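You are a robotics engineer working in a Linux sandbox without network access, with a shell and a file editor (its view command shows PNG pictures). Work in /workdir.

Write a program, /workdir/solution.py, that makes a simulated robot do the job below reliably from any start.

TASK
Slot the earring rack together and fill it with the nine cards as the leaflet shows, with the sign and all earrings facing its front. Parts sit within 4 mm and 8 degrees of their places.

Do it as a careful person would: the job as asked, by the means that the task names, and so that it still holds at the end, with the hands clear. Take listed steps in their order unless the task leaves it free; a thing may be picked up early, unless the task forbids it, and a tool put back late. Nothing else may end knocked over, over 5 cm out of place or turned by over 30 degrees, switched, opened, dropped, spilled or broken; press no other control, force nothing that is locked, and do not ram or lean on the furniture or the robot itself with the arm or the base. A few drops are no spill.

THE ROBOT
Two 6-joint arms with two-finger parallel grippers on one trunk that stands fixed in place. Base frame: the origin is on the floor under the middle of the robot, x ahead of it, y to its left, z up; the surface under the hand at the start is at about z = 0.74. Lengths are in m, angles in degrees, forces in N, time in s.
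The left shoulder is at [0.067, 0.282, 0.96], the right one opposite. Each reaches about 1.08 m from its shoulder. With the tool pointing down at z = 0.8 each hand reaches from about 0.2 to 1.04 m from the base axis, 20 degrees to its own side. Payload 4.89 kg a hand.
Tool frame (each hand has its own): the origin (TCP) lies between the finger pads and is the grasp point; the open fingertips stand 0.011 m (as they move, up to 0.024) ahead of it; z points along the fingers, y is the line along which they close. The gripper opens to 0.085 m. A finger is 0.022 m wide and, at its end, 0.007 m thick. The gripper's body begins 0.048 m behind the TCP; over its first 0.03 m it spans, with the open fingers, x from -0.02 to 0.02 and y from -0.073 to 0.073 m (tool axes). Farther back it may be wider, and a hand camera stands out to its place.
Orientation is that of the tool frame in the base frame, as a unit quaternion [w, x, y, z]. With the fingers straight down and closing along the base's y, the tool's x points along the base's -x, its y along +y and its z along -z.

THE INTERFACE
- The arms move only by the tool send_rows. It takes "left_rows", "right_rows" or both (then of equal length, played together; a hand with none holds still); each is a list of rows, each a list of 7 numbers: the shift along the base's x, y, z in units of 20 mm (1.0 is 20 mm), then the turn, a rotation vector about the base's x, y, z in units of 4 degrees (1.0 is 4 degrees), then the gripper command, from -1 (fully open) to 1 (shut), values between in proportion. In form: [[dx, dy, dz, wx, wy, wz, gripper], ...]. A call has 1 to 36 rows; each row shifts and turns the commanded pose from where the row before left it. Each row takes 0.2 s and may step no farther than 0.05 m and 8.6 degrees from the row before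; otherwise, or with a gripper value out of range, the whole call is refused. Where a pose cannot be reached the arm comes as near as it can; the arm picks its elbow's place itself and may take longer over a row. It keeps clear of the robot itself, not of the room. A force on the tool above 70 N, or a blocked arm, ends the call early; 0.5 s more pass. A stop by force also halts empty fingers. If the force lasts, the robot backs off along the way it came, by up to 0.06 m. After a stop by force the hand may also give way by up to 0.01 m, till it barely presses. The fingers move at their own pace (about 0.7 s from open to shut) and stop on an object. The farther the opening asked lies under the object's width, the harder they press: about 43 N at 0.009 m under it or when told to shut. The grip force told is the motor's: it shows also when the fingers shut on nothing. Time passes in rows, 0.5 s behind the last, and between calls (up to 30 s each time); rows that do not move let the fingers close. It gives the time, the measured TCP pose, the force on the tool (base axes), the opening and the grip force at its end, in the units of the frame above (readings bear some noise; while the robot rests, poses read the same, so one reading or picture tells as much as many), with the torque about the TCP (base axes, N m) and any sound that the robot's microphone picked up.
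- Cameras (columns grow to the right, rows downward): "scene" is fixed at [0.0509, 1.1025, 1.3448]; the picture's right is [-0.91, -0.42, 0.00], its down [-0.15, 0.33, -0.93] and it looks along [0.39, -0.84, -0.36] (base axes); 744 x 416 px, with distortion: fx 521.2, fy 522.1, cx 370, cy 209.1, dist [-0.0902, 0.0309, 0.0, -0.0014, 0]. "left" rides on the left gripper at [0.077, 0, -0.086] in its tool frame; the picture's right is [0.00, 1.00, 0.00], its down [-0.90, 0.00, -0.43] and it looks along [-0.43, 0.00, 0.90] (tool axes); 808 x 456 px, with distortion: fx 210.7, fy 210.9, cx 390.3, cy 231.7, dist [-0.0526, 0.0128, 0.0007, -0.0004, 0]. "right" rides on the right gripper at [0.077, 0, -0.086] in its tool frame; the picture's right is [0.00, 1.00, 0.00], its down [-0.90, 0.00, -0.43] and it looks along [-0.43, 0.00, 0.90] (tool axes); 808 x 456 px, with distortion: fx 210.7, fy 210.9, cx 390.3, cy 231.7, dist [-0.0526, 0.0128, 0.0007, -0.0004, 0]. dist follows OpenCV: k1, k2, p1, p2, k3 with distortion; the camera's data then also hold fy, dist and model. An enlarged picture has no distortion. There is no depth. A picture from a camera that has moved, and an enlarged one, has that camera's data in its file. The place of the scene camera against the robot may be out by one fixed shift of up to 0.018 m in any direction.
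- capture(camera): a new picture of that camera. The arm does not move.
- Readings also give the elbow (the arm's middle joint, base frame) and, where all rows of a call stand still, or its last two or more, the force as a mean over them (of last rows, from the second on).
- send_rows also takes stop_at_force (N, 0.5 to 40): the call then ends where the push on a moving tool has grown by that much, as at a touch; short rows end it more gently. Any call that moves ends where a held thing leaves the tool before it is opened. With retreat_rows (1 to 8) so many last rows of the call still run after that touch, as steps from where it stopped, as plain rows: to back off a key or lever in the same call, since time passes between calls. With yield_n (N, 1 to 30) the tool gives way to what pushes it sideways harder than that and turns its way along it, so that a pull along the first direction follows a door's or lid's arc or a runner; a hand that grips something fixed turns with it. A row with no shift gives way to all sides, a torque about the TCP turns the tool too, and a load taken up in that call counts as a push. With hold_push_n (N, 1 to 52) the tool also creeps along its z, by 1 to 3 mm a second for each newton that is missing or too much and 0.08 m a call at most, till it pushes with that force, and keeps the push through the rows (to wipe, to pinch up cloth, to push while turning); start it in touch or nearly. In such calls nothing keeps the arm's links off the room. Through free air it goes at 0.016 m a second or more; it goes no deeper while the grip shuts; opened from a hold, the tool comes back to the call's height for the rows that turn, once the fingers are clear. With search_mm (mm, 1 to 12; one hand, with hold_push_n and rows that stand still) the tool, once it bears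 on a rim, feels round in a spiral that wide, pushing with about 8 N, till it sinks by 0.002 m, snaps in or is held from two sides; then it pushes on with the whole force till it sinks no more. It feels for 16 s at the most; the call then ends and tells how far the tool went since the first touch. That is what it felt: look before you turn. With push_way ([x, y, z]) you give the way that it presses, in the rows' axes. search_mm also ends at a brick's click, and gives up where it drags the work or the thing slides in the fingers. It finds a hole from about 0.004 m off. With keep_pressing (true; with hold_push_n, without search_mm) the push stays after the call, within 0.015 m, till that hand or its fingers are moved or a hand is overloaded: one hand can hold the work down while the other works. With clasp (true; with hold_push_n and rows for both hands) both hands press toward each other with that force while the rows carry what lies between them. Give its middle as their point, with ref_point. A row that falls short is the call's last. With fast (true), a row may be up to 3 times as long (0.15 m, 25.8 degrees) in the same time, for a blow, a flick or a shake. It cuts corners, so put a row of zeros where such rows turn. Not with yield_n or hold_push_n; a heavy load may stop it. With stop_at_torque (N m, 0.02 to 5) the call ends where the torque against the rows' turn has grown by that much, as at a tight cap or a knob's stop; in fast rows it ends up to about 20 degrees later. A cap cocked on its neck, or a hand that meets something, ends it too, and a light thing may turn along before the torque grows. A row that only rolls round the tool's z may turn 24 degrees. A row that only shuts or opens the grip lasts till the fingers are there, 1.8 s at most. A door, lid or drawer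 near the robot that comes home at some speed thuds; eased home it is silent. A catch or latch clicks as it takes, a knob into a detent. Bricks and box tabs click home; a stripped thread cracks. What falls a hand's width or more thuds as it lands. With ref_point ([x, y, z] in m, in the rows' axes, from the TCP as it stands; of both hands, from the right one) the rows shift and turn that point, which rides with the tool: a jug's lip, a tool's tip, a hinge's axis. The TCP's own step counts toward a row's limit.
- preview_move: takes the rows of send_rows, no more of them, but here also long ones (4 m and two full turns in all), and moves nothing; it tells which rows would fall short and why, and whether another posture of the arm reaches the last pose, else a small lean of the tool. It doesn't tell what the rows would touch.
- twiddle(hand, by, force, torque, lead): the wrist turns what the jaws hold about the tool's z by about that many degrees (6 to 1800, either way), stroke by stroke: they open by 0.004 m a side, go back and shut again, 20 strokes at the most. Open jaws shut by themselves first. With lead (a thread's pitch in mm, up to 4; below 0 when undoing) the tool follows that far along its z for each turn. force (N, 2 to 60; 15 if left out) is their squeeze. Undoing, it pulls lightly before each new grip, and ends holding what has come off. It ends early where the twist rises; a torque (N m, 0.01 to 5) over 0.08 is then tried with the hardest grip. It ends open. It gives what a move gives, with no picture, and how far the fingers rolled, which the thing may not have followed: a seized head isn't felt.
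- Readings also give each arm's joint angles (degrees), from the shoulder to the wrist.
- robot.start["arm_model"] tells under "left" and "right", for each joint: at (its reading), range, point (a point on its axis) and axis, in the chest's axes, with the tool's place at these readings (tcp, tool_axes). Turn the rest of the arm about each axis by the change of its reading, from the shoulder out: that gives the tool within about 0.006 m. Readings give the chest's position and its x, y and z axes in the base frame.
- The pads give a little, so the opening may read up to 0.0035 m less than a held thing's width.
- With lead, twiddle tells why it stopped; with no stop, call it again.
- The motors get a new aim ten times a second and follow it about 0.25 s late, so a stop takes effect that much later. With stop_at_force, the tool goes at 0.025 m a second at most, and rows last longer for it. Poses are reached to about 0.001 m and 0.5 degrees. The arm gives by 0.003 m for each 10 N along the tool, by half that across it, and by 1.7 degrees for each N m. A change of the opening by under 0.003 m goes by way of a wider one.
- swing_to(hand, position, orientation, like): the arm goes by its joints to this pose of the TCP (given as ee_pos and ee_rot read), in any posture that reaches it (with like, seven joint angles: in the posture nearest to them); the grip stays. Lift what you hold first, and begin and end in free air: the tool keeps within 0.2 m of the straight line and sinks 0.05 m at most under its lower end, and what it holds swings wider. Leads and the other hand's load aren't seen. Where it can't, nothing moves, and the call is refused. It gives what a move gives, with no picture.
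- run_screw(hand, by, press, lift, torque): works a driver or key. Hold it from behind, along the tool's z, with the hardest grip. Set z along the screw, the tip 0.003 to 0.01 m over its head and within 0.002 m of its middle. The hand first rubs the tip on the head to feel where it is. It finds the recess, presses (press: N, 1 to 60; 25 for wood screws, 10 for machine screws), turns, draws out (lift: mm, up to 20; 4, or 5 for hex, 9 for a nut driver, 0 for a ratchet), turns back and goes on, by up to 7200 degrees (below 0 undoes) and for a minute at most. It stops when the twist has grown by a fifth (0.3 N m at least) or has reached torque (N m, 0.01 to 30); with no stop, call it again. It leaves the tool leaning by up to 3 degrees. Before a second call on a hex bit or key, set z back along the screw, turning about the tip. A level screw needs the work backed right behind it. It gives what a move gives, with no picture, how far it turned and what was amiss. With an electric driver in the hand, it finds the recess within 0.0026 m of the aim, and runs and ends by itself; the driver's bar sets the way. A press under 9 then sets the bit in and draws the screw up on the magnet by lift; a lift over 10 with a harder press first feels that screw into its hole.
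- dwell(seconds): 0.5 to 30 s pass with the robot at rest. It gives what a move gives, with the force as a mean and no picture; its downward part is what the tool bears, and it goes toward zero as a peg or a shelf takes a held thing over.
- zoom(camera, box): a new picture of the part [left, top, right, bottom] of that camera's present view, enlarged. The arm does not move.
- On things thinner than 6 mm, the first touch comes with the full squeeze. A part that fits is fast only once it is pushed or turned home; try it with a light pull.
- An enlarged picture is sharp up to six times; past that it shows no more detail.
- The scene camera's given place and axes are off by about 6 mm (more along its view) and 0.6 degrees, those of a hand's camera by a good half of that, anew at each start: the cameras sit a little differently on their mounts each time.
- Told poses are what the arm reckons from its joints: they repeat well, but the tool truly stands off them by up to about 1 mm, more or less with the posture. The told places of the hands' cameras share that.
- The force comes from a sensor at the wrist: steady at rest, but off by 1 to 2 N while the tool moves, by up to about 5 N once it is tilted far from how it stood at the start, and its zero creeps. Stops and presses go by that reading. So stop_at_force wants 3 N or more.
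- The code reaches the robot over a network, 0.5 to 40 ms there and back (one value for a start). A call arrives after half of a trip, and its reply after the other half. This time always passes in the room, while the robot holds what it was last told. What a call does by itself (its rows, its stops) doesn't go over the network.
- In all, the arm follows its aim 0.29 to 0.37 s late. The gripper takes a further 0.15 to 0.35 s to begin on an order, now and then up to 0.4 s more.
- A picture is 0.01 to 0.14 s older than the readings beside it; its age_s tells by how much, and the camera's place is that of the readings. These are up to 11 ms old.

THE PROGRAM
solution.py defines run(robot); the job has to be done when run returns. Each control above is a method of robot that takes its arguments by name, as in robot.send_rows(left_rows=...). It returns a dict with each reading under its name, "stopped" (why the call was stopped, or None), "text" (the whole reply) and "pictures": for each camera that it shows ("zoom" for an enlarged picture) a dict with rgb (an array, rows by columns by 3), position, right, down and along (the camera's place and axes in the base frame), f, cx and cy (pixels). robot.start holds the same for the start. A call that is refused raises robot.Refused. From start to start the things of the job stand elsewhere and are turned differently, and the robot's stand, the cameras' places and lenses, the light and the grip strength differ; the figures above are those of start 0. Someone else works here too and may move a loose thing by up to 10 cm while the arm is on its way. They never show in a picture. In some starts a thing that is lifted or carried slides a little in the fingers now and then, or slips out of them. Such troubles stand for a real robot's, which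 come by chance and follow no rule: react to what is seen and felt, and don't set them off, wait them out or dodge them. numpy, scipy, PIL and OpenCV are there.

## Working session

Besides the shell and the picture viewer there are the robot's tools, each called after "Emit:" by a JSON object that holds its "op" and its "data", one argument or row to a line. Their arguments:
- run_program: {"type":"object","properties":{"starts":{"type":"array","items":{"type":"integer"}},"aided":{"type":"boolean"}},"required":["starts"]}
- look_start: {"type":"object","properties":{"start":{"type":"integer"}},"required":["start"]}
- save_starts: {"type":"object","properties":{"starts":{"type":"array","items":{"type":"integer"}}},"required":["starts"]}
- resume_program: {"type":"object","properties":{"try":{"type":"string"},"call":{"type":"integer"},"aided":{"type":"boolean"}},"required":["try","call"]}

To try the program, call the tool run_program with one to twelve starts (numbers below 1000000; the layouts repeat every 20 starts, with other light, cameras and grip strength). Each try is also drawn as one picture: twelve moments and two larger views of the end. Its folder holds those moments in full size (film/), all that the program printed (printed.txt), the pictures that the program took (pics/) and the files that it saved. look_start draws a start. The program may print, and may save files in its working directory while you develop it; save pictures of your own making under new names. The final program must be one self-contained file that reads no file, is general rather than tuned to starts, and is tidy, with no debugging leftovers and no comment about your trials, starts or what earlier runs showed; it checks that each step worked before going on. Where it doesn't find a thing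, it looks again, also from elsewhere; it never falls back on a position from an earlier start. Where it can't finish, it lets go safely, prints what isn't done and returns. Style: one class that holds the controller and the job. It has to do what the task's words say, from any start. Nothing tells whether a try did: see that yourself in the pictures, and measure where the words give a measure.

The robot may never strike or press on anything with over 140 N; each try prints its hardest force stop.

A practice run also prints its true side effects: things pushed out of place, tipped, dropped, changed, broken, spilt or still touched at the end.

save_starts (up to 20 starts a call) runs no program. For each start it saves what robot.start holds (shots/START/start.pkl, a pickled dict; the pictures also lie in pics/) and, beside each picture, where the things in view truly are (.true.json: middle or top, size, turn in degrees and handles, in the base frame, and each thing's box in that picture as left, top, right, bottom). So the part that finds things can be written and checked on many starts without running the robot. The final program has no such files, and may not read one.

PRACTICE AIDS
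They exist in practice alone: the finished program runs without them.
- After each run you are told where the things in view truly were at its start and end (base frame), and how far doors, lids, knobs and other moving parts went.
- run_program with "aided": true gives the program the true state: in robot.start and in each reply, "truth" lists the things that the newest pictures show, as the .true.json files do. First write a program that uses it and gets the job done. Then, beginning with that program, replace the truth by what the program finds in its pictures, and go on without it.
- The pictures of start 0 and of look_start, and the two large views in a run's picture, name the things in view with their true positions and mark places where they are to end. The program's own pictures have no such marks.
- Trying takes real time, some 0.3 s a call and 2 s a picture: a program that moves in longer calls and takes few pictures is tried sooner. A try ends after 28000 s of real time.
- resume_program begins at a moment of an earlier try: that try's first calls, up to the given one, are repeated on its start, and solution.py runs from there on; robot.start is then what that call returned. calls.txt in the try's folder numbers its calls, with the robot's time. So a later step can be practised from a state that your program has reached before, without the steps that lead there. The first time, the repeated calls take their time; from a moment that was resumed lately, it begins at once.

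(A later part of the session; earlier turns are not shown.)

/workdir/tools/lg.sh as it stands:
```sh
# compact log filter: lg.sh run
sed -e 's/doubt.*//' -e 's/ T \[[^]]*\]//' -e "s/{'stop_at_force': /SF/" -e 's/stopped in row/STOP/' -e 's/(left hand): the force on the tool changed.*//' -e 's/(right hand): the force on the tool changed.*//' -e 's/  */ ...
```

Emit:
{"op": "run_program", "data": {
  "starts": [112,113,114,115,116,117,118,119,100,101,102,103]
}}

```text
start 112: the program ran to its end; ended at 738 s after 312 calls; force stops 0; side effects: none; picture: runs/026_start112/film.png
truly, at the start (base frame, m): rack base middle [0.723, -0.046, 0.749], turned 14.0 degrees; stepped side panel middle [0.843, 0.212, 0.846], turned -113.0 degrees; stepped side panel middle [0.822, 0.162, 0.846], turned -113.0 degrees; slotted rail middle [0.473, -0.398, 0.751], turned -45.0 degrees; black earring card middle [0.566, 0.219, 0.779], turned -91.0 degrees; black earring card middle [0.604, 0.146, 0.779], turned -91.0 degrees; black earring card middle [0.647, 0.289, 0.779], turned -91.0 degrees; slotted rail middle [0.652, -0.337, 0.751], turned -90.0 degrees; white earring card middle [0.567, 0.291, 0.779], turned -91.0 degrees; white earring card middle [0.606, 0.218, 0.779], turned -91.0 degrees; white earring card middle [0.644, 0.145, 0.779], turned -91.0 degrees; slotted rail middle [0.493, -0.142, 0.751], turned -71.0 degrees; brown earring card middle [0.564, 0.147, 0.779], turned -91.0 degrees; brown earring card middle [0.607, 0.29, 0.779], turned -91.0 degrees; brown earring card middle [0.646, 0.217, 0.779], turned -91.0 degrees; green sign middle [0.808, -0.402, 0.769], turned -104.0 degrees
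truly, at the end (base frame, m): rack base middle [0.723, -0.046, 0.749], turned 14.0 degrees; stepped side panel middle [0.64, -0.067, 0.846], turned 14.0 degrees; stepped side panel middle [0.805, -0.026, 0.846], turned 14.0 degrees; slotted rail middle [0.734, -0.093, 0.782], turned 14.0 degrees; black earring card middle [0.674, -0.112, 0.815], turned 14.0 degrees; black earring card middle [0.736, -0.097, 0.815], turned 14.0 degrees; black earring card middle [0.797, -0.081, 0.815], turned 14.0 degrees; slotted rail middle [0.725, -0.054, 0.812], turned -166.0 degrees; white earring card middle [0.663, -0.074, 0.845], turned 14.0 degrees; white earring card middle [0.788, -0.043, 0.845], turned 14.0 degrees; white earring card middle [0.725, -0.057, 0.845], turned 14.0 degrees; slotted rail middle [0.715, -0.016, 0.842], turned -166.0 degrees; brown earring card middle [0.716, -0.019, 0.875], turned 14.0 degrees; brown earring card middle [0.654, -0.035, 0.875], turned 14.0 degrees; brown earring card middle [0.778, -0.004, 0.875], turned 14.0 degrees; green sign middle [0.709, 0.012, 0.941], turned 14.0 degrees
The rack is put together and holds all nine cards.
t 737.9 pics 100 real 812

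start 113: the program ran to its end; ended at 730 s after 311 calls; force stops 0; side effects: none; picture: runs/026_start113/film.png
truly, at the start (base frame, m): rack base middle [0.684, -0.013, 0.749], turned -14.0 degrees; stepped side panel middle [0.89, 0.222, 0.846], turned -118.0 degrees; stepped side panel middle [0.865, 0.174, 0.846], turned -118.0 degrees; slotted rail middle [0.475, -0.246, 0.751], turned -113.0 degrees; black earring card middle [0.623, 0.288, 0.779], turned -117.0 degrees; black earring card middle [0.625, 0.206, 0.779], turned -117.0 degrees; black earring card middle [0.727, 0.316, 0.779], turned -117.0 degrees; slotted rail middle [0.592, -0.285, 0.751], turned -89.0 degrees; white earring card middle [0.655, 0.352, 0.779], turned -117.0 degrees; white earring card middle [0.658, 0.27, 0.779], turned -117.0 degrees; white earring card middle [0.661, 0.188, 0.779], turned -117.0 degrees; slotted rail middle [0.701, -0.287, 0.751], turned -102.0 degrees; brown earring card middle [0.59, 0.224, 0.779], turned -117.0 degrees; brown earring card middle [0.691, 0.334, 0.779], turned -117.0 degrees; brown earring card middle [0.694, 0.252, 0.779], turned -117.0 degrees; green sign middle [0.805, -0.322, 0.769], turned -89.0 degrees
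truly, at the end (base frame, m): rack base middle [0.684, -0.013, 0.749], turned -14.0 degrees; stepped side panel middle [0.602, 0.008, 0.846], turned -14.0 degrees; stepped side panel middle [0.767, -0.034, 0.846], turned -14.0 degrees; slotted rail middle [0.693, 0.018, 0.842], turned -14.0 degrees; black earring card middle [0.672, -0.063, 0.815], turned -14.0 degrees; black earring card middle [0.609, -0.048, 0.815], turned -14.0 degrees; black earring card middle [0.734, -0.079, 0.815], turned -14.0 degrees; slotted rail middle [0.683, -0.021, 0.812], turned 166.0 degrees; white earring card middle [0.744, -0.04, 0.845], turned -14.0 degrees; white earring card middle [0.62, -0.008, 0.845], turned -14.0 degrees; white earring card middle [0.682, -0.025, 0.845], turned -14.0 degrees; slotted rail middle [0.673, -0.059, 0.782], turned 166.0 degrees; brown earring card middle [0.692, 0.015, 0.875], turned -14.0 degrees; brown earring card middle [0.754, -0.001, 0.875], turned -14.0 degrees; brown earring card middle [0.629, 0.03, 0.875], turned -14.0 degrees; green sign middle [0.7, 0.045, 0.941], turned -14.0 degrees
The rack is put together and holds all nine cards.
t 730.3 pics 100 real 798

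start 114: the program ran to its end; ended at 755 s after 315 calls; force stops 0; side effects: none; picture: runs/026_start114/film.png
truly, at the start (base frame, m): rack base middle [0.533, -0.066, 0.749], turned 156.0 degrees; stepped side panel middle [0.998, 0.217, 0.846], turned -111.0 degrees; stepped side panel middle [0.978, 0.166, 0.846], turned -111.0 degrees; slotted rail middle [0.773, -0.338, 0.751], turned -92.0 degrees; black earring card middle [0.736, 0.218, 0.779], turned -109.0 degrees; black earring card middle [0.751, 0.137, 0.779], turned -109.0 degrees; black earring card middle [0.835, 0.261, 0.779], turned -109.0 degrees; slotted rail middle [0.716, -0.365, 0.751], turned -85.0 degrees; white earring card middle [0.759, 0.287, 0.779], turned -109.0 degrees; white earring card middle [0.774, 0.206, 0.779], turned -109.0 degrees; white earring card middle [0.789, 0.125, 0.779], turned -109.0 degrees; slotted rail middle [0.598, -0.332, 0.751], turned 77.0 degrees; brown earring card middle [0.713, 0.15, 0.779], turned -109.0 degrees; brown earring card middle [0.797, 0.274, 0.779], turned -109.0 degrees; brown earring card middle [0.812, 0.193, 0.779], turned -109.0 degrees; green sign middle [0.867, -0.24, 0.769], turned -88.0 degrees
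truly, at the end (base frame, m): rack base middle [0.532, -0.066, 0.749], turned 155.0 degrees; stepped side panel middle [0.61, -0.102, 0.846], turned 156.0 degrees; stepped side panel middle [0.455, -0.031, 0.846], turned 156.0 degrees; slotted rail middle [0.536, -0.059, 0.812], turned -24.0 degrees; black earring card middle [0.554, -0.019, 0.815], turned 155.0 degrees; black earring card middle [0.495, 0.007, 0.815], turned 155.0 degrees; black earring card middle [0.612, -0.046, 0.815], turned 155.0 degrees; slotted rail middle [0.552, -0.023, 0.782], turned -25.0 degrees; white earring card middle [0.596, -0.083, 0.845], turned 155.0 degrees; white earring card middle [0.479, -0.03, 0.845], turned 155.0 degrees; white earring card middle [0.538, -0.056, 0.845], turned 156.0 degrees; slotted rail middle [0.519, -0.095, 0.842], turned 155.0 degrees; brown earring card middle [0.52, -0.092, 0.875], turned 155.0 degrees; brown earring card middle [0.579, -0.119, 0.875], turned 155.0 degrees; brown earring card middle [0.462, -0.066, 0.875], turned 155.0 degrees; green sign middle [0.508, -0.121, 0.941], turned 156.0 degrees
The rack is put together and holds all nine cards.
t 755.0 pics 102 real 831

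start 115: the program ran to its end; ended at 1022 s after 406 calls; force stops 0; side effects: none; picture: runs/026_start115/film.png
truly, at the start (base frame, m): rack base middle [0.661, -0.029, 0.749], turned -167.0 degrees; stepped side panel middle [0.917, 0.171, 0.846], turned -124.0 degrees; stepped side panel middle [0.887, 0.126, 0.846], turned -124.0 degrees; slotted rail middle [0.551, -0.31, 0.751], turned -121.0 degrees; black earring card middle [0.537, 0.223, 0.779], turned -79.0 degrees; black earring card middle [0.59, 0.16, 0.779], turned -79.0 degrees; black earring card middle [0.602, 0.309, 0.779], turned -79.0 degrees; slotted rail middle [0.669, -0.364, 0.751], turned -90.0 degrees; white earring card middle [0.524, 0.294, 0.779], turned -79.0 degrees; white earring card middle [0.576, 0.231, 0.779], turned -79.0 degrees; white earring card middle [0.629, 0.167, 0.779], turned -79.0 degrees; slotted rail middle [0.717, -0.274, 0.751], turned -89.0 degrees; brown earring card middle [0.551, 0.153, 0.779], turned -79.0 degrees; brown earring card middle [0.563, 0.301, 0.779], turned -79.0 degrees; brown earring card middle [0.616, 0.238, 0.779], turned -79.0 degrees; green sign middle [0.793, -0.297, 0.769], turned -91.0 degrees
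truly, at the end (base frame, m): rack base middle [0.661, -0.029, 0.749], turned -167.0 degrees; stepped side panel middle [0.744, -0.01, 0.846], turned -167.0 degrees; stepped side panel middle [0.578, -0.049, 0.846], turned -167.0 degrees; slotted rail middle [0.659, -0.022, 0.812], turned -167.0 degrees; black earring card middle [0.649, 0.021, 0.815], turned -167.0 degrees; black earring card middle [0.711, 0.036, 0.815], turned -167.0 degrees; black earring card middle [0.587, 0.006, 0.815], turned -167.0 degrees; slotted rail middle [0.668, -0.061, 0.842], turned -167.0 degrees; white earring card middle [0.597, -0.033, 0.845], turned -167.0 degrees; white earring card middle [0.721, -0.003, 0.845], turned -167.0 degrees; white earring card middle [0.658, -0.018, 0.845], turned -167.0 degrees; slotted rail middle [0.65, 0.018, 0.782], turned -167.0 degrees; brown earring card middle [0.667, -0.057, 0.875], turned -167.0 degrees; brown earring card middle [0.605, -0.071, 0.875], turned -167.0 degrees; brown earring card middle [0.73, -0.042, 0.875], turned -167.0 degrees; green sign middle [0.675, -0.088, 0.941], turned -167.0 degrees
The rack is put together and holds all nine cards.
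t 1021.8 pics 134 real 1292

start 116: the program ran to its end; ended at 798 s after 330 calls; force stops 0; side effects: none; picture: runs/026_start116/film.png
truly, at the start (base frame, m): rack base middle [0.58, 0.023, 0.749], turned 18.0 degrees; stepped side panel middle [0.794, 0.279, 0.846], turned -66.0 degrees; stepped side panel middle [0.816, 0.229, 0.846], turned -66.0 degrees; slotted rail middle [0.481, -0.269, 0.751], turned 65.0 degrees; black earring card middle [0.538, 0.341, 0.779], turned -118.0 degrees; black earring card middle [0.539, 0.258, 0.779], turned -118.0 degrees; black earring card middle [0.643, 0.366, 0.779], turned -118.0 degrees; slotted rail middle [0.654, -0.244, 0.751], turned -78.0 degrees; white earring card middle [0.572, 0.404, 0.779], turned -118.0 degrees; white earring card middle [0.573, 0.322, 0.779], turned -118.0 degrees; white earring card middle [0.574, 0.239, 0.779], turned -118.0 degrees; slotted rail middle [0.719, -0.254, 0.751], turned -90.0 degrees; brown earring card middle [0.504, 0.278, 0.779], turned -118.0 degrees; brown earring card middle [0.607, 0.385, 0.779], turned -118.0 degrees; brown earring card middle [0.608, 0.303, 0.779], turned -118.0 degrees; green sign middle [0.78, -0.304, 0.769], turned -91.0 degrees
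truly, at the end (base frame, m): rack base middle [0.58, 0.023, 0.749], turned 18.0 degrees; stepped side panel middle [0.661, 0.05, 0.846], turned 18.0 degrees; stepped side panel middle [0.5, -0.004, 0.846], turned 18.0 degrees; slotted rail middle [0.595, -0.023, 0.782], turned 18.0 degrees; black earring card middle [0.596, -0.027, 0.815], turned 18.0 degrees; black earring card middle [0.657, -0.006, 0.815], turned 18.0 degrees; black earring card middle [0.536, -0.046, 0.815], turned 18.0 degrees; slotted rail middle [0.57, 0.053, 0.842], turned -162.0 degrees; white earring card middle [0.524, -0.008, 0.845], turned 18.0 degrees; white earring card middle [0.645, 0.032, 0.845], turned 19.0 degrees; white earring card middle [0.584, 0.012, 0.845], turned 19.0 degrees; slotted rail middle [0.583, 0.015, 0.812], turned -161.0 degrees; brown earring card middle [0.571, 0.05, 0.875], turned 18.0 degrees; brown earring card middle [0.632, 0.071, 0.875], turned 18.0 degrees; brown earring card middle [0.511, 0.03, 0.875], turned 18.0 degrees; green sign middle [0.562, 0.08, 0.941], turned 18.0 degrees
The rack is put together and holds all nine cards.
t 798.4 pics 105 real 929

start 117: the program ran to its end; ended at 799 s after 344 calls; force stops 0; side effects: none; picture: runs/026_start117/film.png
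truly, at the start (base frame, m): rack base middle [0.639, -0.022, 0.749], turned 176.0 degrees; stepped side panel middle [0.815, 0.18, 0.846], turned -89.0 degrees; stepped side panel middle [0.816, 0.126, 0.846], turned -89.0 degrees; slotted rail middle [0.519, -0.296, 0.751], turned -88.0 degrees; black earring card middle [0.563, 0.238, 0.779], turned -79.0 degrees; black earring card middle [0.615, 0.175, 0.779], turned -79.0 degrees; black earring card middle [0.628, 0.324, 0.779], turned -79.0 degrees; slotted rail middle [0.585, -0.297, 0.751], turned 85.0 degrees; white earring card middle [0.55, 0.309, 0.779], turned -79.0 degrees; white earring card middle [0.602, 0.246, 0.779], turned -79.0 degrees; white earring card middle [0.655, 0.182, 0.779], turned -79.0 degrees; slotted rail middle [0.666, -0.309, 0.751], turned -105.0 degrees; brown earring card middle [0.576, 0.168, 0.779], turned -79.0 degrees; brown earring card middle [0.589, 0.316, 0.779], turned -79.0 degrees; brown earring card middle [0.641, 0.253, 0.779], turned -79.0 degrees; green sign middle [0.758, -0.309, 0.769], turned -89.0 degrees
truly, at the end (base frame, m): rack base middle [0.639, -0.022, 0.749], turned 176.0 degrees; stepped side panel middle [0.555, -0.017, 0.846], turned 176.0 degrees; stepped side panel middle [0.724, -0.028, 0.846], turned 176.0 degrees; slotted rail middle [0.64, -0.015, 0.812], turned 176.0 degrees; black earring card middle [0.644, 0.029, 0.815], turned 176.0 degrees; black earring card middle [0.707, 0.025, 0.815], turned 176.0 degrees; black earring card middle [0.579, 0.033, 0.815], turned 176.0 degrees; slotted rail middle [0.637, -0.055, 0.842], turned -4.0 degrees; white earring card middle [0.705, -0.015, 0.845], turned 176.0 degrees; white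 earring card middle [0.577, -0.006, 0.845], turned 176.0 degrees; white earring card middle [0.64, -0.011, 0.845], turned 176.0 degrees; slotted rail middle [0.643, 0.025, 0.782], turned 176.0 degrees; brown earring card middle [0.638, -0.051, 0.875], turned 176.0 degrees; brown earring card middle [0.702, -0.055, 0.875], turned 176.0 degrees; brown earring card middle [0.573, -0.047, 0.875], turned 176.0 degrees; green sign middle [0.636, -0.082, 0.941], turned 176.0 degrees
The rack is put together and holds all nine cards.
t 798.9 pics 114 real 906

start 118: the program ran to its end; ended at 888 s after 388 calls; force stops 0; side effects: none; picture: runs/026_start118/film.png
truly, at the start (base frame, m): rack base middle [0.587, 0.012, 0.749], turned 38.0 degrees; stepped side panel middle [0.696, 0.369, 0.846], turned -58.0 degrees; stepped side panel middle [0.725, 0.323, 0.846], turned -58.0 degrees; slotted rail middle [0.479, -0.378, 0.751], turned 44.0 degrees; black earring card middle [0.418, 0.289, 0.779], turned -70.0 degrees; black earring card middle [0.48, 0.235, 0.779], turned -70.0 degrees; black earring card middle [0.469, 0.384, 0.779], turned -70.0 degrees; slotted rail middle [0.403, -0.207, 0.751], turned -166.0 degrees; white earring card middle [0.394, 0.357, 0.779], turned -70.0 degrees; white earring card middle [0.456, 0.303, 0.779], turned -70.0 degrees; white earring card middle [0.518, 0.249, 0.779], turned -70.0 degrees; slotted rail middle [0.6, -0.29, 0.751], turned -88.0 degrees; brown earring card middle [0.443, 0.222, 0.779], turned -70.0 degrees; brown earring card middle [0.431, 0.371, 0.779], turned -70.0 degrees; brown earring card middle [0.493, 0.317, 0.779], turned -70.0 degrees; green sign middle [0.708,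 -0.311, 0.769], turned -90.0 degrees
truly, at the end (base frame, m): rack base middle [0.587, 0.012, 0.749], turned 38.0 degrees; stepped side panel middle [0.655, 0.064, 0.846], turned 38.0 degrees; stepped side panel middle [0.52, -0.04, 0.846], turned 38.0 degrees; slotted rail middle [0.617, -0.026, 0.782], turned 38.0 degrees; black earring card middle [0.619, -0.028, 0.815], turned 38.0 degrees; black earring card middle [0.67, 0.011, 0.815], turned 38.0 degrees; black earring card middle [0.569, -0.068, 0.815], turned 38.0 degrees; slotted rail middle [0.592, 0.006, 0.812], turned -142.0 degrees; white earring card middle [0.544, -0.037, 0.845], turned 38.0 degrees; white earring card middle [0.645, 0.042, 0.845], turned 38.0 degrees; white earring card middle [0.594, 0.003, 0.845], turned 38.0 degrees; slotted rail middle [0.568, 0.037, 0.842], turned -142.0 degrees; brown earring card middle [0.571, 0.034, 0.875], turned 38.0 degrees; brown earring card middle [0.62, 0.074, 0.875], turned 38.0 degrees; brown earring card middle [0.519, -0.006, 0.875], turned 38.0 degrees; green sign middle [0.551, 0.06, 0.941], turned 38.0 degrees
The rack is put together and holds all nine cards.
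t 888.0 pics 131 real 1066

start 119: the program ran to its end; ended at 762 s after 325 calls; force stops 0; side effects: none; picture: runs/026_start119/film.png
truly, at the start (base frame, m): rack base middle [0.649, 0.034, 0.749], turned -22.0 degrees; stepped side panel middle [0.821, 0.291, 0.846], turned -77.0 degrees; stepped side panel middle [0.833, 0.239, 0.846], turned -77.0 degrees; slotted rail middle [0.432, -0.204, 0.751], turned -92.0 degrees; black earring card middle [0.549, 0.3, 0.779], turned -85.0 degrees; black earring card middle [0.595, 0.232, 0.779], turned -85.0 degrees; black earring card middle [0.623, 0.379, 0.779], turned -85.0 degrees; slotted rail middle [0.565, -0.289, 0.751], turned -62.0 degrees; white earring card middle [0.543, 0.372, 0.779], turned -85.0 degrees; white earring card middle [0.589, 0.304, 0.779], turned -85.0 degrees; white earring card middle [0.634, 0.235, 0.779], turned -85.0 degrees; slotted rail middle [0.665, -0.247, 0.751], turned -88.0 degrees; brown earring card middle [0.555, 0.229, 0.779], turned -85.0 degrees; brown earring card middle [0.583, 0.375, 0.779], turned -85.0 degrees; brown earring card middle [0.629, 0.307, 0.779], turned -85.0 degrees; green sign middle [0.76, -0.288, 0.769], turned -79.0 degrees
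truly, at the end (base frame, m): rack base middle [0.649, 0.034, 0.749], turned -22.0 degrees; stepped side panel middle [0.571, 0.066, 0.846], turned -22.0 degrees; stepped side panel middle [0.728, 0.002, 0.846], turned -22.0 degrees; slotted rail middle [0.662, 0.064, 0.842], turned 158.0 degrees; black earring card middle [0.63, -0.014, 0.815], turned -23.0 degrees; black earring card middle [0.57, 0.01, 0.815], turned -23.0 degrees; black earring card middle [0.689, -0.038, 0.815], turned -22.0 degrees; slotted rail middle [0.631, -0.011, 0.782], turned 157.0 degrees; white earring card middle [0.705, -0.001, 0.845], turned -22.0 degrees; white earring card middle [0.586, 0.047, 0.845], turned -23.0 degrees; white earring card middle [0.645, 0.023, 0.845], turned -23.0 degrees; slotted rail middle [0.647, 0.026, 0.812], turned -23.0 degrees; brown earring card middle [0.66, 0.06, 0.875], turned -22.0 degrees; brown earring card middle [0.72, 0.037, 0.875], turned -23.0 degrees; brown earring card middle [0.601, 0.084, 0.875], turned -22.0 degrees; green sign middle [0.672, 0.09, 0.941], turned -22.0 degrees
The rack is put together and holds all nine cards.
t 761.7 pics 107 real 893

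start 100: the program ran to its end; ended at 770 s after 336 calls; force stops 0; side effects: none; picture: runs/026_start100/film.png
truly, at the start (base frame, m): rack base middle [0.669, -0.022, 0.749], turned -114.0 degrees; stepped side panel middle [0.8, 0.275, 0.846], turned -100.0 degrees; stepped side panel middle [0.791, 0.222, 0.846], turned -100.0 degrees; slotted rail middle [0.442, -0.158, 0.751], turned 54.0 degrees; black earring card middle [0.562, 0.263, 0.779], turned -93.0 degrees; black earring card middle [0.598, 0.189, 0.779], turned -93.0 degrees; black earring card middle [0.645, 0.331, 0.779], turned -93.0 degrees; slotted rail middle [0.608, -0.337, 0.751], turned -70.0 degrees; white earring card middle [0.566, 0.335, 0.779], turned -93.0 degrees; white earring card middle [0.602, 0.261, 0.779], turned -93.0 degrees; white earring card middle [0.638, 0.187, 0.779], turned -93.0 degrees; slotted rail middle [0.719, -0.344, 0.751], turned -92.0 degrees; brown earring card middle [0.558, 0.191, 0.779], turned -93.0 degrees; brown earring card middle [0.606, 0.333, 0.779], turned -93.0 degrees; brown earring card middle [0.642, 0.259, 0.779], turned -93.0 degrees; green sign middle [0.808, -0.373, 0.769], turned -87.0 degrees
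truly, at the end (base frame, m): rack base middle [0.669, -0.022, 0.749], turned -113.0 degrees; stepped side panel middle [0.703, 0.056, 0.846], turned -113.0 degrees; stepped side panel middle [0.635, -0.1, 0.846], turned -113.0 degrees; slotted rail middle [0.699, -0.035, 0.842], turned -114.0 degrees; black earring card middle [0.622, -0.001, 0.815], turned -113.0 degrees; black earring card middle [0.647, 0.056, 0.815], turned -113.0 degrees; black earring card middle [0.596, -0.061, 0.815], turned -113.0 degrees; slotted rail middle [0.662, -0.019, 0.812], turned 67.0 degrees; white earring card middle [0.633, -0.077, 0.845], turned -113.0 degrees; white earring card middle [0.684, 0.041, 0.845], turned -113.0 degrees; white earring card middle [0.658, -0.018, 0.845], turned -113.0 degrees; slotted rail middle [0.625, -0.004, 0.782], turned 67.0 degrees; brown earring card middle [0.695, -0.034, 0.875], turned -114.0 degrees; brown earring card middle [0.67, -0.093, 0.875], turned -113.0 degrees; brown earring card middle [0.721, 0.025, 0.875], turned -114.0 degrees; green sign middle [0.725, -0.046, 0.941], turned -113.0 degrees
The rack is put together and holds all nine cards.
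t 769.6 pics 110 real 886

start 101: the program ran to its end; ended at 753 s after 326 calls; force stops 0; side effects: none; picture: runs/026_start101/film.png
truly, at the start (base frame, m): rack base middle [0.606, -0.118, 0.749], turned 179.0 degrees; stepped side panel middle [0.951, 0.159, 0.846], turned -125.0 degrees; stepped side panel middle [0.919, 0.115, 0.846], turned -125.0 degrees; slotted rail middle [0.55, -0.426, 0.751], turned -77.0 degrees; black earring card middle [0.644, 0.143, 0.779], turned -108.0 degrees; black earring card middle [0.659, 0.062, 0.779], turned -108.0 degrees; black earring card middle [0.742, 0.187, 0.779], turned -108.0 degrees; slotted rail middle [0.649, -0.39, 0.751], turned -90.0 degrees; white earring card middle [0.666, 0.212, 0.779], turned -108.0 degrees; white earring card middle [0.682, 0.131, 0.779], turned -108.0 degrees; white earring card middle [0.697, 0.05, 0.779], turned -108.0 degrees; slotted rail middle [0.727, -0.44, 0.751], turned -90.0 degrees; brown earring card middle [0.621, 0.075, 0.779], turned -108.0 degrees; brown earring card middle [0.704, 0.199, 0.779], turned -108.0 degrees; brown earring card middle [0.72, 0.118, 0.779], turned -108.0 degrees; green sign middle [0.804, -0.346, 0.769], turned -90.0 degrees
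truly, at the end (base frame, m): rack base middle [0.606, -0.119, 0.749], turned 179.0 degrees; stepped side panel middle [0.521, -0.118, 0.846], turned 179.0 degrees; stepped side panel middle [0.691, -0.12, 0.846], turned 179.0 degrees; slotted rail middle [0.607, -0.071, 0.782], turned 179.0 degrees; black earring card middle [0.543, -0.066, 0.815], turned 179.0 degrees; black earring card middle [0.672, -0.068, 0.815], turned 179.0 degrees; black earring card middle [0.607, -0.067, 0.815], turned 179.0 degrees; slotted rail middle [0.606, -0.151, 0.842], turned 179.0 degrees; white earring card middle [0.67, -0.108, 0.845], turned 179.0 degrees; white earring card middle [0.542, -0.106, 0.845], turned 179.0 degrees; white earring card middle [0.607, -0.108, 0.845], turned 179.0 degrees; slotted rail middle [0.606, -0.111, 0.812], turned 179.0 degrees; brown earring card middle [0.606, -0.147, 0.875], turned 179.0 degrees; brown earring card middle [0.542, -0.146, 0.875], turned 179.0 degrees; brown earring card middle [0.67, -0.149, 0.875], turned 179.0 degrees; green sign middle [0.606, -0.179, 0.941], turned 179.0 degrees
The rack is put together and holds all nine cards.
t 753.1 pics 105 real 847

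start 102: the program ran to its end; ended at 1109 s after 395 calls; force stops 0; side effects: none; picture: runs/026_start102/film.png
truly, at the start (base frame, m): rack base middle [0.607, -0.076, 0.749], turned 93.0 degrees; stepped side panel middle [0.847, 0.22, 0.846], turned -109.0 degrees; stepped side panel middle [0.829, 0.169, 0.846], turned -109.0 degrees; slotted rail middle [0.475, -0.304, 0.751], turned -13.0 degrees; black earring card middle [0.511, 0.189, 0.779], turned -91.0 degrees; black earring card middle [0.55, 0.117, 0.779], turned -91.0 degrees; black earring card middle [0.592, 0.26, 0.779], turned -91.0 degrees; slotted rail middle [0.63, -0.399, 0.751], turned -85.0 degrees; white earring card middle [0.512, 0.261, 0.779], turned -91.0 degrees; white earring card middle [0.551, 0.189, 0.779], turned -91.0 degrees; white earring card middle [0.59, 0.116, 0.779], turned -91.0 degrees; slotted rail middle [0.689, -0.48, 0.751], turned -91.0 degrees; brown earring card middle [0.51, 0.117, 0.779], turned -91.0 degrees; brown earring card middle [0.552, 0.261, 0.779], turned -91.0 degrees; brown earring card middle [0.591, 0.188, 0.779], turned -91.0 degrees; green sign middle [0.814, -0.414, 0.769], turned -89.0 degrees
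truly, at the end (base frame, m): rack base middle [0.607, -0.076, 0.749], turned 93.0 degrees; stepped side panel middle [0.602, 0.009, 0.846], turned 93.0 degrees; stepped side panel middle [0.611, -0.161, 0.846], turned 93.0 degrees; slotted rail middle [0.575, -0.078, 0.842], turned -87.0 degrees; black earring card middle [0.655, -0.009, 0.815], turned 93.0 degrees; black earring card middle [0.658, -0.073, 0.815], turned 93.0 degrees; black earring card middle [0.661, -0.138, 0.815], turned 93.0 degrees; slotted rail middle [0.615, -0.076, 0.812], turned -87.0 degrees; white earring card middle [0.621, -0.14, 0.845], turned 93.0 degrees; white earring card middle [0.618, -0.076, 0.845], turned 93.0 degrees; white earring card middle [0.615, -0.011, 0.845], turned 93.0 degrees; slotted rail middle [0.655, -0.073, 0.782], turned -87.0 degrees; brown earring card middle [0.575, -0.013, 0.875], turned 93.0 degrees; brown earring card middle [0.581, -0.142, 0.875], turned 93.0 degrees; brown earring card middle [0.578, -0.077, 0.875], turned 93.0 degrees; green sign middle [0.547, -0.079, 0.941], turned 93.0 degrees
The rack is put together and holds all nine cards.
t 1109.4 pics 135 real 1357

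start 103: the program ran to its end; ended at 814 s after 325 calls; force stops 0; side effects: none; picture: runs/026_start103/film.png
truly, at the start (base frame, m): rack base middle [0.649, -0.04, 0.749], turned 102.0 degrees; stepped side panel middle [0.745, 0.233, 0.846], turned -87.0 degrees; stepped side panel middle [0.748, 0.179, 0.846], turned -87.0 degrees; slotted rail middle [0.345, -0.136, 0.751], turned -64.0 degrees; black earring card middle [0.397, 0.128, 0.779], turned -72.0 degrees; black earring card middle [0.457, 0.072, 0.779], turned -72.0 degrees; black earring card middle [0.45, 0.222, 0.779], turned -72.0 degrees; slotted rail middle [0.516, -0.36, 0.751], turned -95.0 degrees; white earring card middle [0.374, 0.196, 0.779], turned -72.0 degrees; white earring card middle [0.435, 0.141, 0.779], turned -72.0 degrees; white earring card middle [0.495, 0.085, 0.779], turned -72.0 degrees; slotted rail middle [0.605, -0.3, 0.751], turned -101.0 degrees; brown earring card middle [0.419, 0.06, 0.779], turned -72.0 degrees; brown earring card middle [0.412, 0.209, 0.779], turned -72.0 degrees; brown earring card middle [0.472, 0.153, 0.779], turned -72.0 degrees; green sign middle [0.7, -0.375, 0.769], turned -79.0 degrees
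truly, at the end (base frame, m): rack base middle [0.649, -0.04, 0.749], turned 102.0 degrees; stepped side panel middle [0.631, 0.043, 0.846], turned 102.0 degrees; stepped side panel middle [0.666, -0.123, 0.846], turned 102.0 degrees; slotted rail middle [0.617, -0.047, 0.842], turned -78.0 degrees; black earring card middle [0.699, -0.03, 0.815], turned 102.0 degrees; black earring card middle [0.686, 0.033, 0.815], turned 102.0 degrees; black earring card middle [0.713, -0.092, 0.815], turned 102.0 degrees; slotted rail middle [0.696, -0.031, 0.782], turned -78.0 degrees; white earring card middle [0.673, -0.1, 0.845], turned 102.0 degrees; white earring card middle [0.647, 0.025, 0.845], turned 102.0 degrees; white earring card middle [0.659, -0.038, 0.845], turned 102.0 degrees; slotted rail middle [0.656, -0.039, 0.812], turned -78.0 degrees; brown earring card middle [0.608, 0.016, 0.875], turned 102.0 degrees; brown earring card middle [0.633, -0.109, 0.875], turned 102.0 degrees; brown earring card middle [0.621, -0.047, 0.875], turned 102.0 degrees; green sign middle [0.59, -0.052, 0.941], turned 102.0 degrees
The rack is put together and holds all nine cards.
t 814.3 pics 100 real 929
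```

```bash
cd /workdir && ls runs/026_start115 | grep -v '^v[0-9]' ; cat runs/026_start115/printed.txt | head; cat tools/ev.sh; for r in runs/026_*; do echo "== $r"; grep -E "SETBACK|LOCATE|NUDGE|TIP_UP|HANDOVER|GAVE|TEXT" $r/log.txt | cut -c1-130; done
```

```text
calls.txt
film
film.png
fits.pkl
log.txt
pics
printed.txt
solution.py
The rack is put together and holds all nine cards.
t 1021.8 pics 134 real 1292
# ev.sh RUN : the events of a run
sh /workdir/tools/lg.sh $1 | awk '/FORCED|SETBACK|GAVE UP/{on=1} on&&/FORCED|SETBACK|GAVE UP|LOCATE|NUDGE|TIP_UP|TIPPED|EXAMINE|HANDOVER|PICK|SEATED|TRUTH|Error/{print} /SEATED/{on=0}' | cut -c1-${2:-150}
== runs/026_start100
[77 t184 r188] SETBACK the panel slipped out of the fingers
[88 t213 r223] LOCATE panel [766.41 226.73 852.96] y [ 0.98 -0.17 -0.12] z [ 0.11 -0.02  0.99] True False
== runs/026_start101
[153 t346 r368] SETBACK the black card does not seem to sit in its place
[163 t369 r399] LOCATE black card [672.35 -71.17 815.74] y [-0.   -1.    0.01] z [0.   0.01 1.  ] True False
== runs/026_start102
[333 t828 r983] LOCATE white card [614.81 -74.72 844.86] y [-1.   -0.05 -0.  ] z [-0.   -0.01  1.  ] True False
[343 t877 r1071] LOCATE white card [ 618.86 -138.44  845.05] y [-1.   -0.05 -0.03] z [-0.03  0.01  1.  ] True False
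[363 t958 r1175] LOCATE white card [614.57 -74.84 844.95] y [-1.   -0.05  0.  ] z [ 0.   -0.01  1.  ] True False
[383 t1051 r1296] LOCATE white card [ 618.89 -138.71  846.09] y [-1.   -0.05  0.01] z [ 0.01 -0.    1.  ] True False
== runs/026_start103
== runs/026_start112
== runs/026_start113
== runs/026_start114
== runs/026_start115
[174 t396 r430] SETBACK the black card slipped out of the fingers
[184 t422 r465] LOCATE black card [605.81 308.81 779.28] y [0.98 0.18 0.03] z [-0.03 -0.01  1.  ] True True
[209 t478 r528] SETBACK the white card slipped out of the fingers
[219 t506 r571] LOCATE white card [600.16 154.25 761.1 ] y [ 0. -0.  1.] z [-0.99 -0.12  0.  ] False False
[219 t506 r573] NUDGE right [574.05 109.03 759.3 ] [16.5  28.58  0.  ] z [-0.  0. -1.] y [-0.5  -0.87  0.  ]
[236 t577 r640] LOCATE white card [605.72 163.3  761.1 ] y [ 0. -0.  1.] z [-0.95  0.31  0.  ] False False
[236 t577 r640] TIP_UP right 1 [636.17 153.49 761.1 ]
[259 t658 r723] HANDOVER right 0.98 [ 0.34 -1.24 -0.52 -1.   -0.1   1.14] grasp [ -4.17   0.    73.64 179.32  -0.    15.69] tools 
[280 t703 r786] SETBACK the white card slipped out of the fingers
[291 t735 r842] LOCATE white card [579.01 231.28 778.81] y [0.98 0.19 0.02] z [-0.02 -0.    1.  ] True True
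== runs/026_start116
[186 t427 r477] SETBACK the black card does not seem to sit in its place
[197 t457 r531] LOCATE black card [536.03 -43.63 814.91] y [-0.31  0.95 -0.02] z [0.   0.02 1.  ] True False
== runs/026_start117
[110 t257 r264] SETBACK the rail slipped out of the fingers
[120 t281 r296] LOCATE rail [ 524.59 -296.34  751.5 ] y [-1.   -0.07 -0.  ] z [-0.  0.  1.] True False
[144 t346 r354] SETBACK the rail slipped out of the fingers
[154 t367 r384] LOCATE rail [ 585.2  -298.29  751.5 ] y [-1.    0.08  0.  ] z [-0. -0.  1.] True False
== runs/026_start118
[151 t325 r360] SETBACK the rail did not go in
== runs/026_start119
[103 t240 r254] SETBACK the rail was not where it had been
[174 t386 r435] SETBACK the black card does not seem to sit in its place
[185 t415 r484] LOCATE black card [632.18 -10.35 815.21] y [0.39 0.92 0.02] z [-0.   -0.02  1.  ] True False
```

View /workdir/runs/026_start102/film.png

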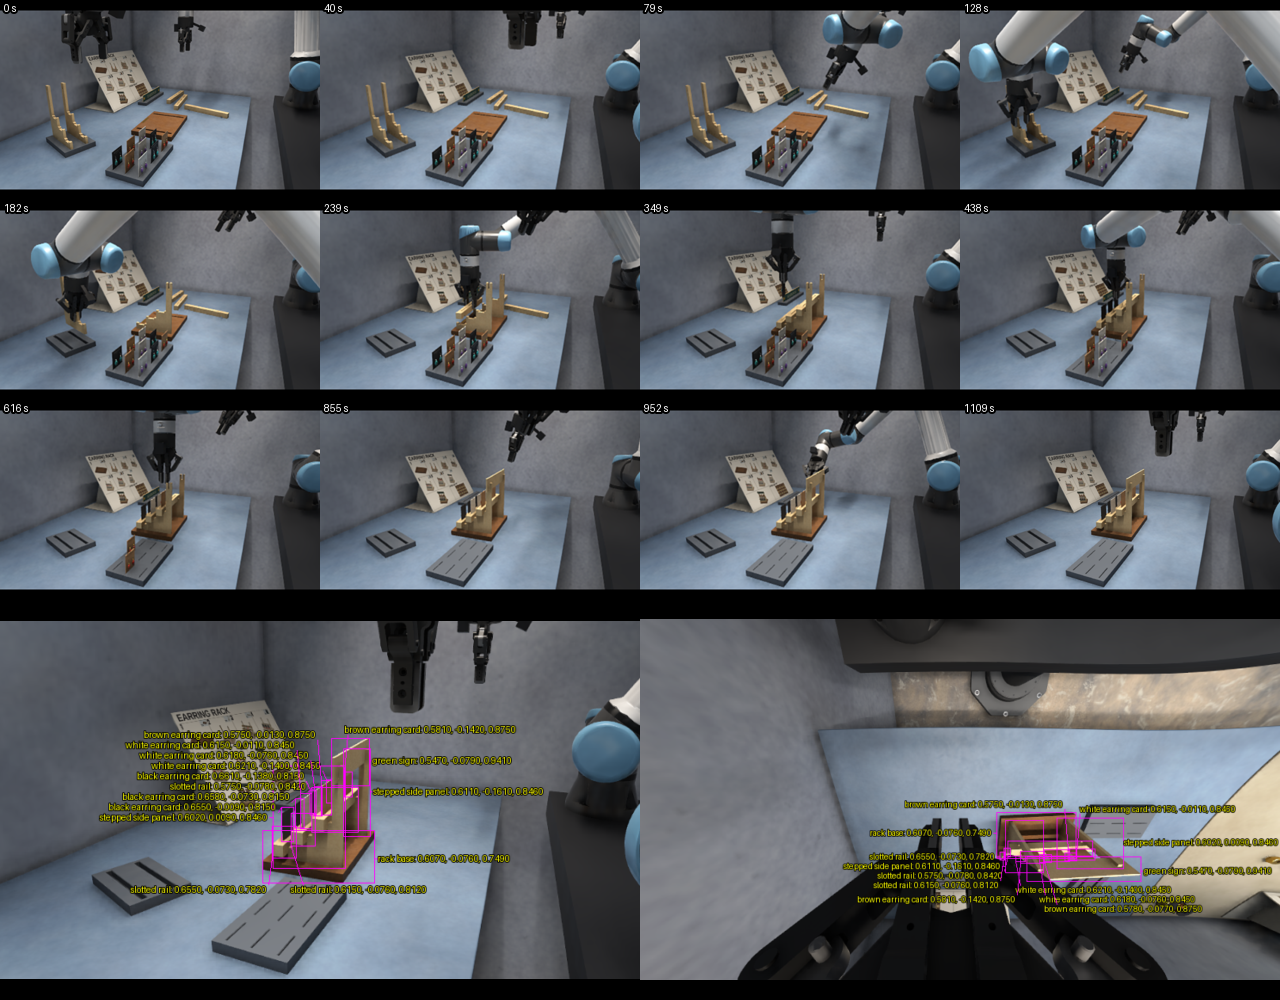

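```bash
cd /workdir && for r in 101 116 119; do echo "== $r"; sh tools/lg.sh 026_start$r | grep -B7 "does not seem" | cut -c1-170; done; echo == 102; sh tools/lg.sh 026_start102 | tail -150 | grep -E "VERIFY|fit refit" | cut -c1-150; echo; grep -h VERIFY runs/026_*/log.txt | awk '{for(i=1;i<=NF;i++) if($i ~ /^[01]\.[0-9]+$/){print $(i-2),$(i-1),int($i*10)/10; break}}' | sed 's/VERIFY //' | sort | uniq -c
```

```text
== 101
[150 t343] pressed [-0.25 0.08 0.17 0.1 -0.01 -0.06]
[150 t343] SEATED black card [-64. -48. 37.]
[151 t344] play r 1 err [-0.53 -0.14 -3.9 -0.23 0.12 0.11] F [-0.2 0. -0.8] w19.0/10.9 
[153 t346] fit second_view v [50] m0.88 moved [0.33 1.41 -0.9 -0.02 0.16 -0.2 ]
[153 t346] fit fit_warily v [50] m0.57 moved [-0.18 0.2 0.83 -0.28 0.94 -0.25]
[153 t346] fit fit_warily v [50] m0.74 moved [-0.59 0.94 9.96 -1.42 -0.29 -0.06]
[153 t346] VERIFY black card 0.74 [-0.59 0.94 9.96 -1.42 -0.29 -0.06]
[153 t346] SETBACK the black card does not seem to sit in its place
== 116
[183 t424] pressed [0.24 -0.67 0.69 -0.36 0.01 -0.09]
[183 t424] SEATED black card [-64. -48. 37.]
[184 t426] play l 1 err [-0.03 0.09 -0. 0. 0. 0. ] F [-0.2 1.3 0. ] w10.8/32.4 
[186 t427] fit second_view v [60] m0.85 moved [0.54 0.23 0.37 -0. 0.07 -0.06]
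[186 t427] fit fit_warily v [60] m0.55 moved [-0.12 0.31 -0.66 -1.19 -0.06 -0.01]
[186 t427] fit fit_warily v [60] m0.69 moved [0.2 1.17 10.55 -3.39 1.04 -0.03]
[186 t427] VERIFY black card 0.69 [0.2 1.17 10.55 -3.39 1.04 -0.03]
[186 t427] SETBACK the black card does not seem to sit in its place
== 119
[171 t383] pressed [0.4 -0.24 -0.39 0.12 -0.12 0.11]
[171 t383] SEATED black card [0. -48. 37.]
[172 t384] play l 1 err [-0.88 -0.31 -3.8 -0.11 0.02 0. ] F [0.2 -0.6 0. ] w10.8/32.4 
[174 t386] fit second_view v [57] m0.89 moved [1.1 1.13 0.97 0.03 0.17 -0.24]
[174 t386] fit fit_warily v [57] m0.61 moved [0.25 0.63 -0.6 -0.21 -0.38 -0.09]
[174 t386] fit fit_warily v [57] m0.80 moved [0.21 1.2 7.08 -1.42 -0.25 -0.15]
[174 t386] VERIFY black card 0.8 [0.21 1.2 7.08 -1.42 -0.25 -0.15]
[174 t386] SETBACK the black card does not seem to sit in its place
== 102
[343 t877] fit refit v [106, 107, 108] m0.79 moved [-0.2 -0.28 -0.02 -0.05 0.02 0.01]
[343 t877] fit refit v [106, 107, 108] m0.17 moved [-0.54 -1.5 -0.1 0. -0. 0.1 ]
[343 t877] fit refit v [106, 107, 108] m0.86 moved [1.01 0.09 -0.31 -0.02 0.01 0.24]
[343 t877] fit refit v [106, 107, 108] m0.67 moved [-0.78 0.58 0.02 -0. -0. 0.44]
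[353 t924] fit refit v [111, 112, 113] m0.83 moved [-0.04 0.06 0.1 0.01 0.03 -0.01]
[353 t924] fit refit v [111, 112, 113] m0.84 moved [-0.61 -0.46 0.78 0. 0.01 0.45]
[353 t924] fit refit v [111, 112, 113] m0.95 moved [-1.12 -0.13 0.38 -0.03 0. -0.23]
[353 t924] fit refit v [111, 112, 113] m0.99 moved [0.67 -1.04 0.69 0.04 0.04 -0.39]
[353 t924] VERIFY sign 0.98 [0. -0.06 -0.21 0.3 -0.01 -0. ]
[353 t924] VERIFY white card 0.85 [-0.65 0.3 -0.15 -0.79 -0.26 0.04]
[353 t924] VERIFY black card 0.75 [-0.15 -0.03 0.37 -0.58 0.38 0.06]
[353 t924] VERIFY brown card 0.71 [-0.36 0.85 0.15 -0.57 -0.23 -0.07]
[353 t924] VERIFY brown card 0.57 [-0.06 0.08 2.46 0.05 0.12 0.03]
[353 t924] VERIFY white card 0.86 [-0.21 0.35 3.56 -1.84 -0.26 -0.04]
[353 t924] VERIFY black card 0.84 [0.07 0. -0.14 -0.2 0.12 -0.09]
[353 t924] VERIFY black card 0.8 [-0.42 0.16 0.24 -0.92 0.08 -0.08]
[353 t924] VERIFY brown card 0.67 [-0.19 0.83 0.19 0.91 0.31 0.28]
[353 t924] VERIFY white card 0.84 [0.38 0.38 3.51 -1.83 -0.15 -0.19]
[363 t958] fit refit v [116, 117, 118] m0.78 moved [0.13 -0.02 -0.1 0.03 -0. -0.01]
[363 t958] fit refit v [116, 117, 118] m0.86 moved [0.16 -0.8 0.07 0. 0. -1.03]
[363 t958] fit refit v [116, 117, 118] m0.00 moved [0. 0. 0. 0. 0. 0.]
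[363 t958] fit refit v [116, 117, 118] m0.83 moved [0.04 0.15 -0.33 0.01 -0.02 -0.03]
[373 t1006] fit refit v [121, 122, 123] m0.79 moved [-0.04 0.02 0.16 -0.02 -0.04 0.02]
[373 t1006] fit refit v [121, 122, 123] m0.17 moved [-0.44 -1.17 -0.08 0. -0. 0.1 ]
[373 t1006] fit refit v [121, 122, 123] m0.84 moved [0.91 0.06 -0.18 -0.02 0.01 0.11]
[373 t1006] fit refit v [121, 122, 123] m0.42 moved [0. 0.85 0.04 -0. -0. 0.19]
[383 t1051] fit refit v [126, 127, 128] m0.83 moved [-0.11 0.02 -0.53 0.01 -0.02 -0. ]
[383 t1051] fit refit v [126, 127, 128] m0.79 moved [-0.37 0.09 -0.31 -0.01 0.02 1. ]
[383 t1051] fit refit v [126, 127, 128] m0.95 moved [-0.83 0.52 -0.31 -0.01 -0.01 -0.19]
[383 t1051] fit refit v [126, 127, 128] m0.97 moved [-0.28 -0.2 -0.37 0.01 -0.01 -0.02]
[393 t1095] fit refit v [131, 132, 133] m0.83 moved [0.2 -0.14 0.32 -0.04 0.02 -0.01]
[393 t1095] fit refit v [131, 132, 133] m0.93 moved [0.61 0.6 -0.2 0.02 -0.01 0.09]
[393 t1095] fit refit v [131, 132, 133] m0.95 moved [0.27 -0.6 0.01 -0.01 -0. 0.04]
[393 t1095] fit refit v [131, 132, 133] m0.99 moved [0.38 0.1 0.23 0.02 0. 0.01]
[393 t1095] VERIFY sign 0.99 [0.18 -0.09 -0.25 0.34 0.03 -0.01]
[393 t1095] VERIFY white card 0.84 [-0.16 -0.12 1.66 -1.65 0.1 0.09]
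[393 t1095] VERIFY black card 0.79 [-0.17 -0.23 -1.69 -0. 0.23 0.02]
[393 t1095] VERIFY brown card 0.66 [-0.04 0.56 -0.22 1.52 0.12 0.08]
[393 t1095] VERIFY brown card 0.54 [0.07 0.18 1.05 0.14 -0.29 -0.11]
[393 t1095] VERIFY white card 0.84 [-0.06 0.4 2.07 -1.38 -0.23 -0.2 ]
[393 t1095] VERIFY black card 0.84 [0.21 -0.14 -0.4 -0.16 0.38 -0.02]
[393 t1095] VERIFY black card 0.78 [-0.51 0.12 -0.16 -0.72 0.01 -0.02]
[393 t1095] VERIFY brown card 0.62 [-0.22 0.46 -0.14 0.27 0.33 0.24]
[393 t1095] VERIFY white card 0.84 [0.39 0.19 -0.11 -1.5 0.02 -0.26]

      1 black card 0.5
     12 black card 0.6
     27 black card 0.7
     30 black card 0.8
      8 black card 0.9
      4 brown card 0.5
      7 brown card 0.6
     26 brown card 0.7
     36 brown card 0.8
      5 brown card 0.9
      9 panel 0.8
     15 panel 0.9
     36 rail 0.9
      3 sign 0.8
     22 sign 0.9
      1 sign 1
      1 white card 0.5
      2 white card 0.6
     10 white card 0.7
     42 white card 0.8
     22 white card 0.9
      1 white card 1
```

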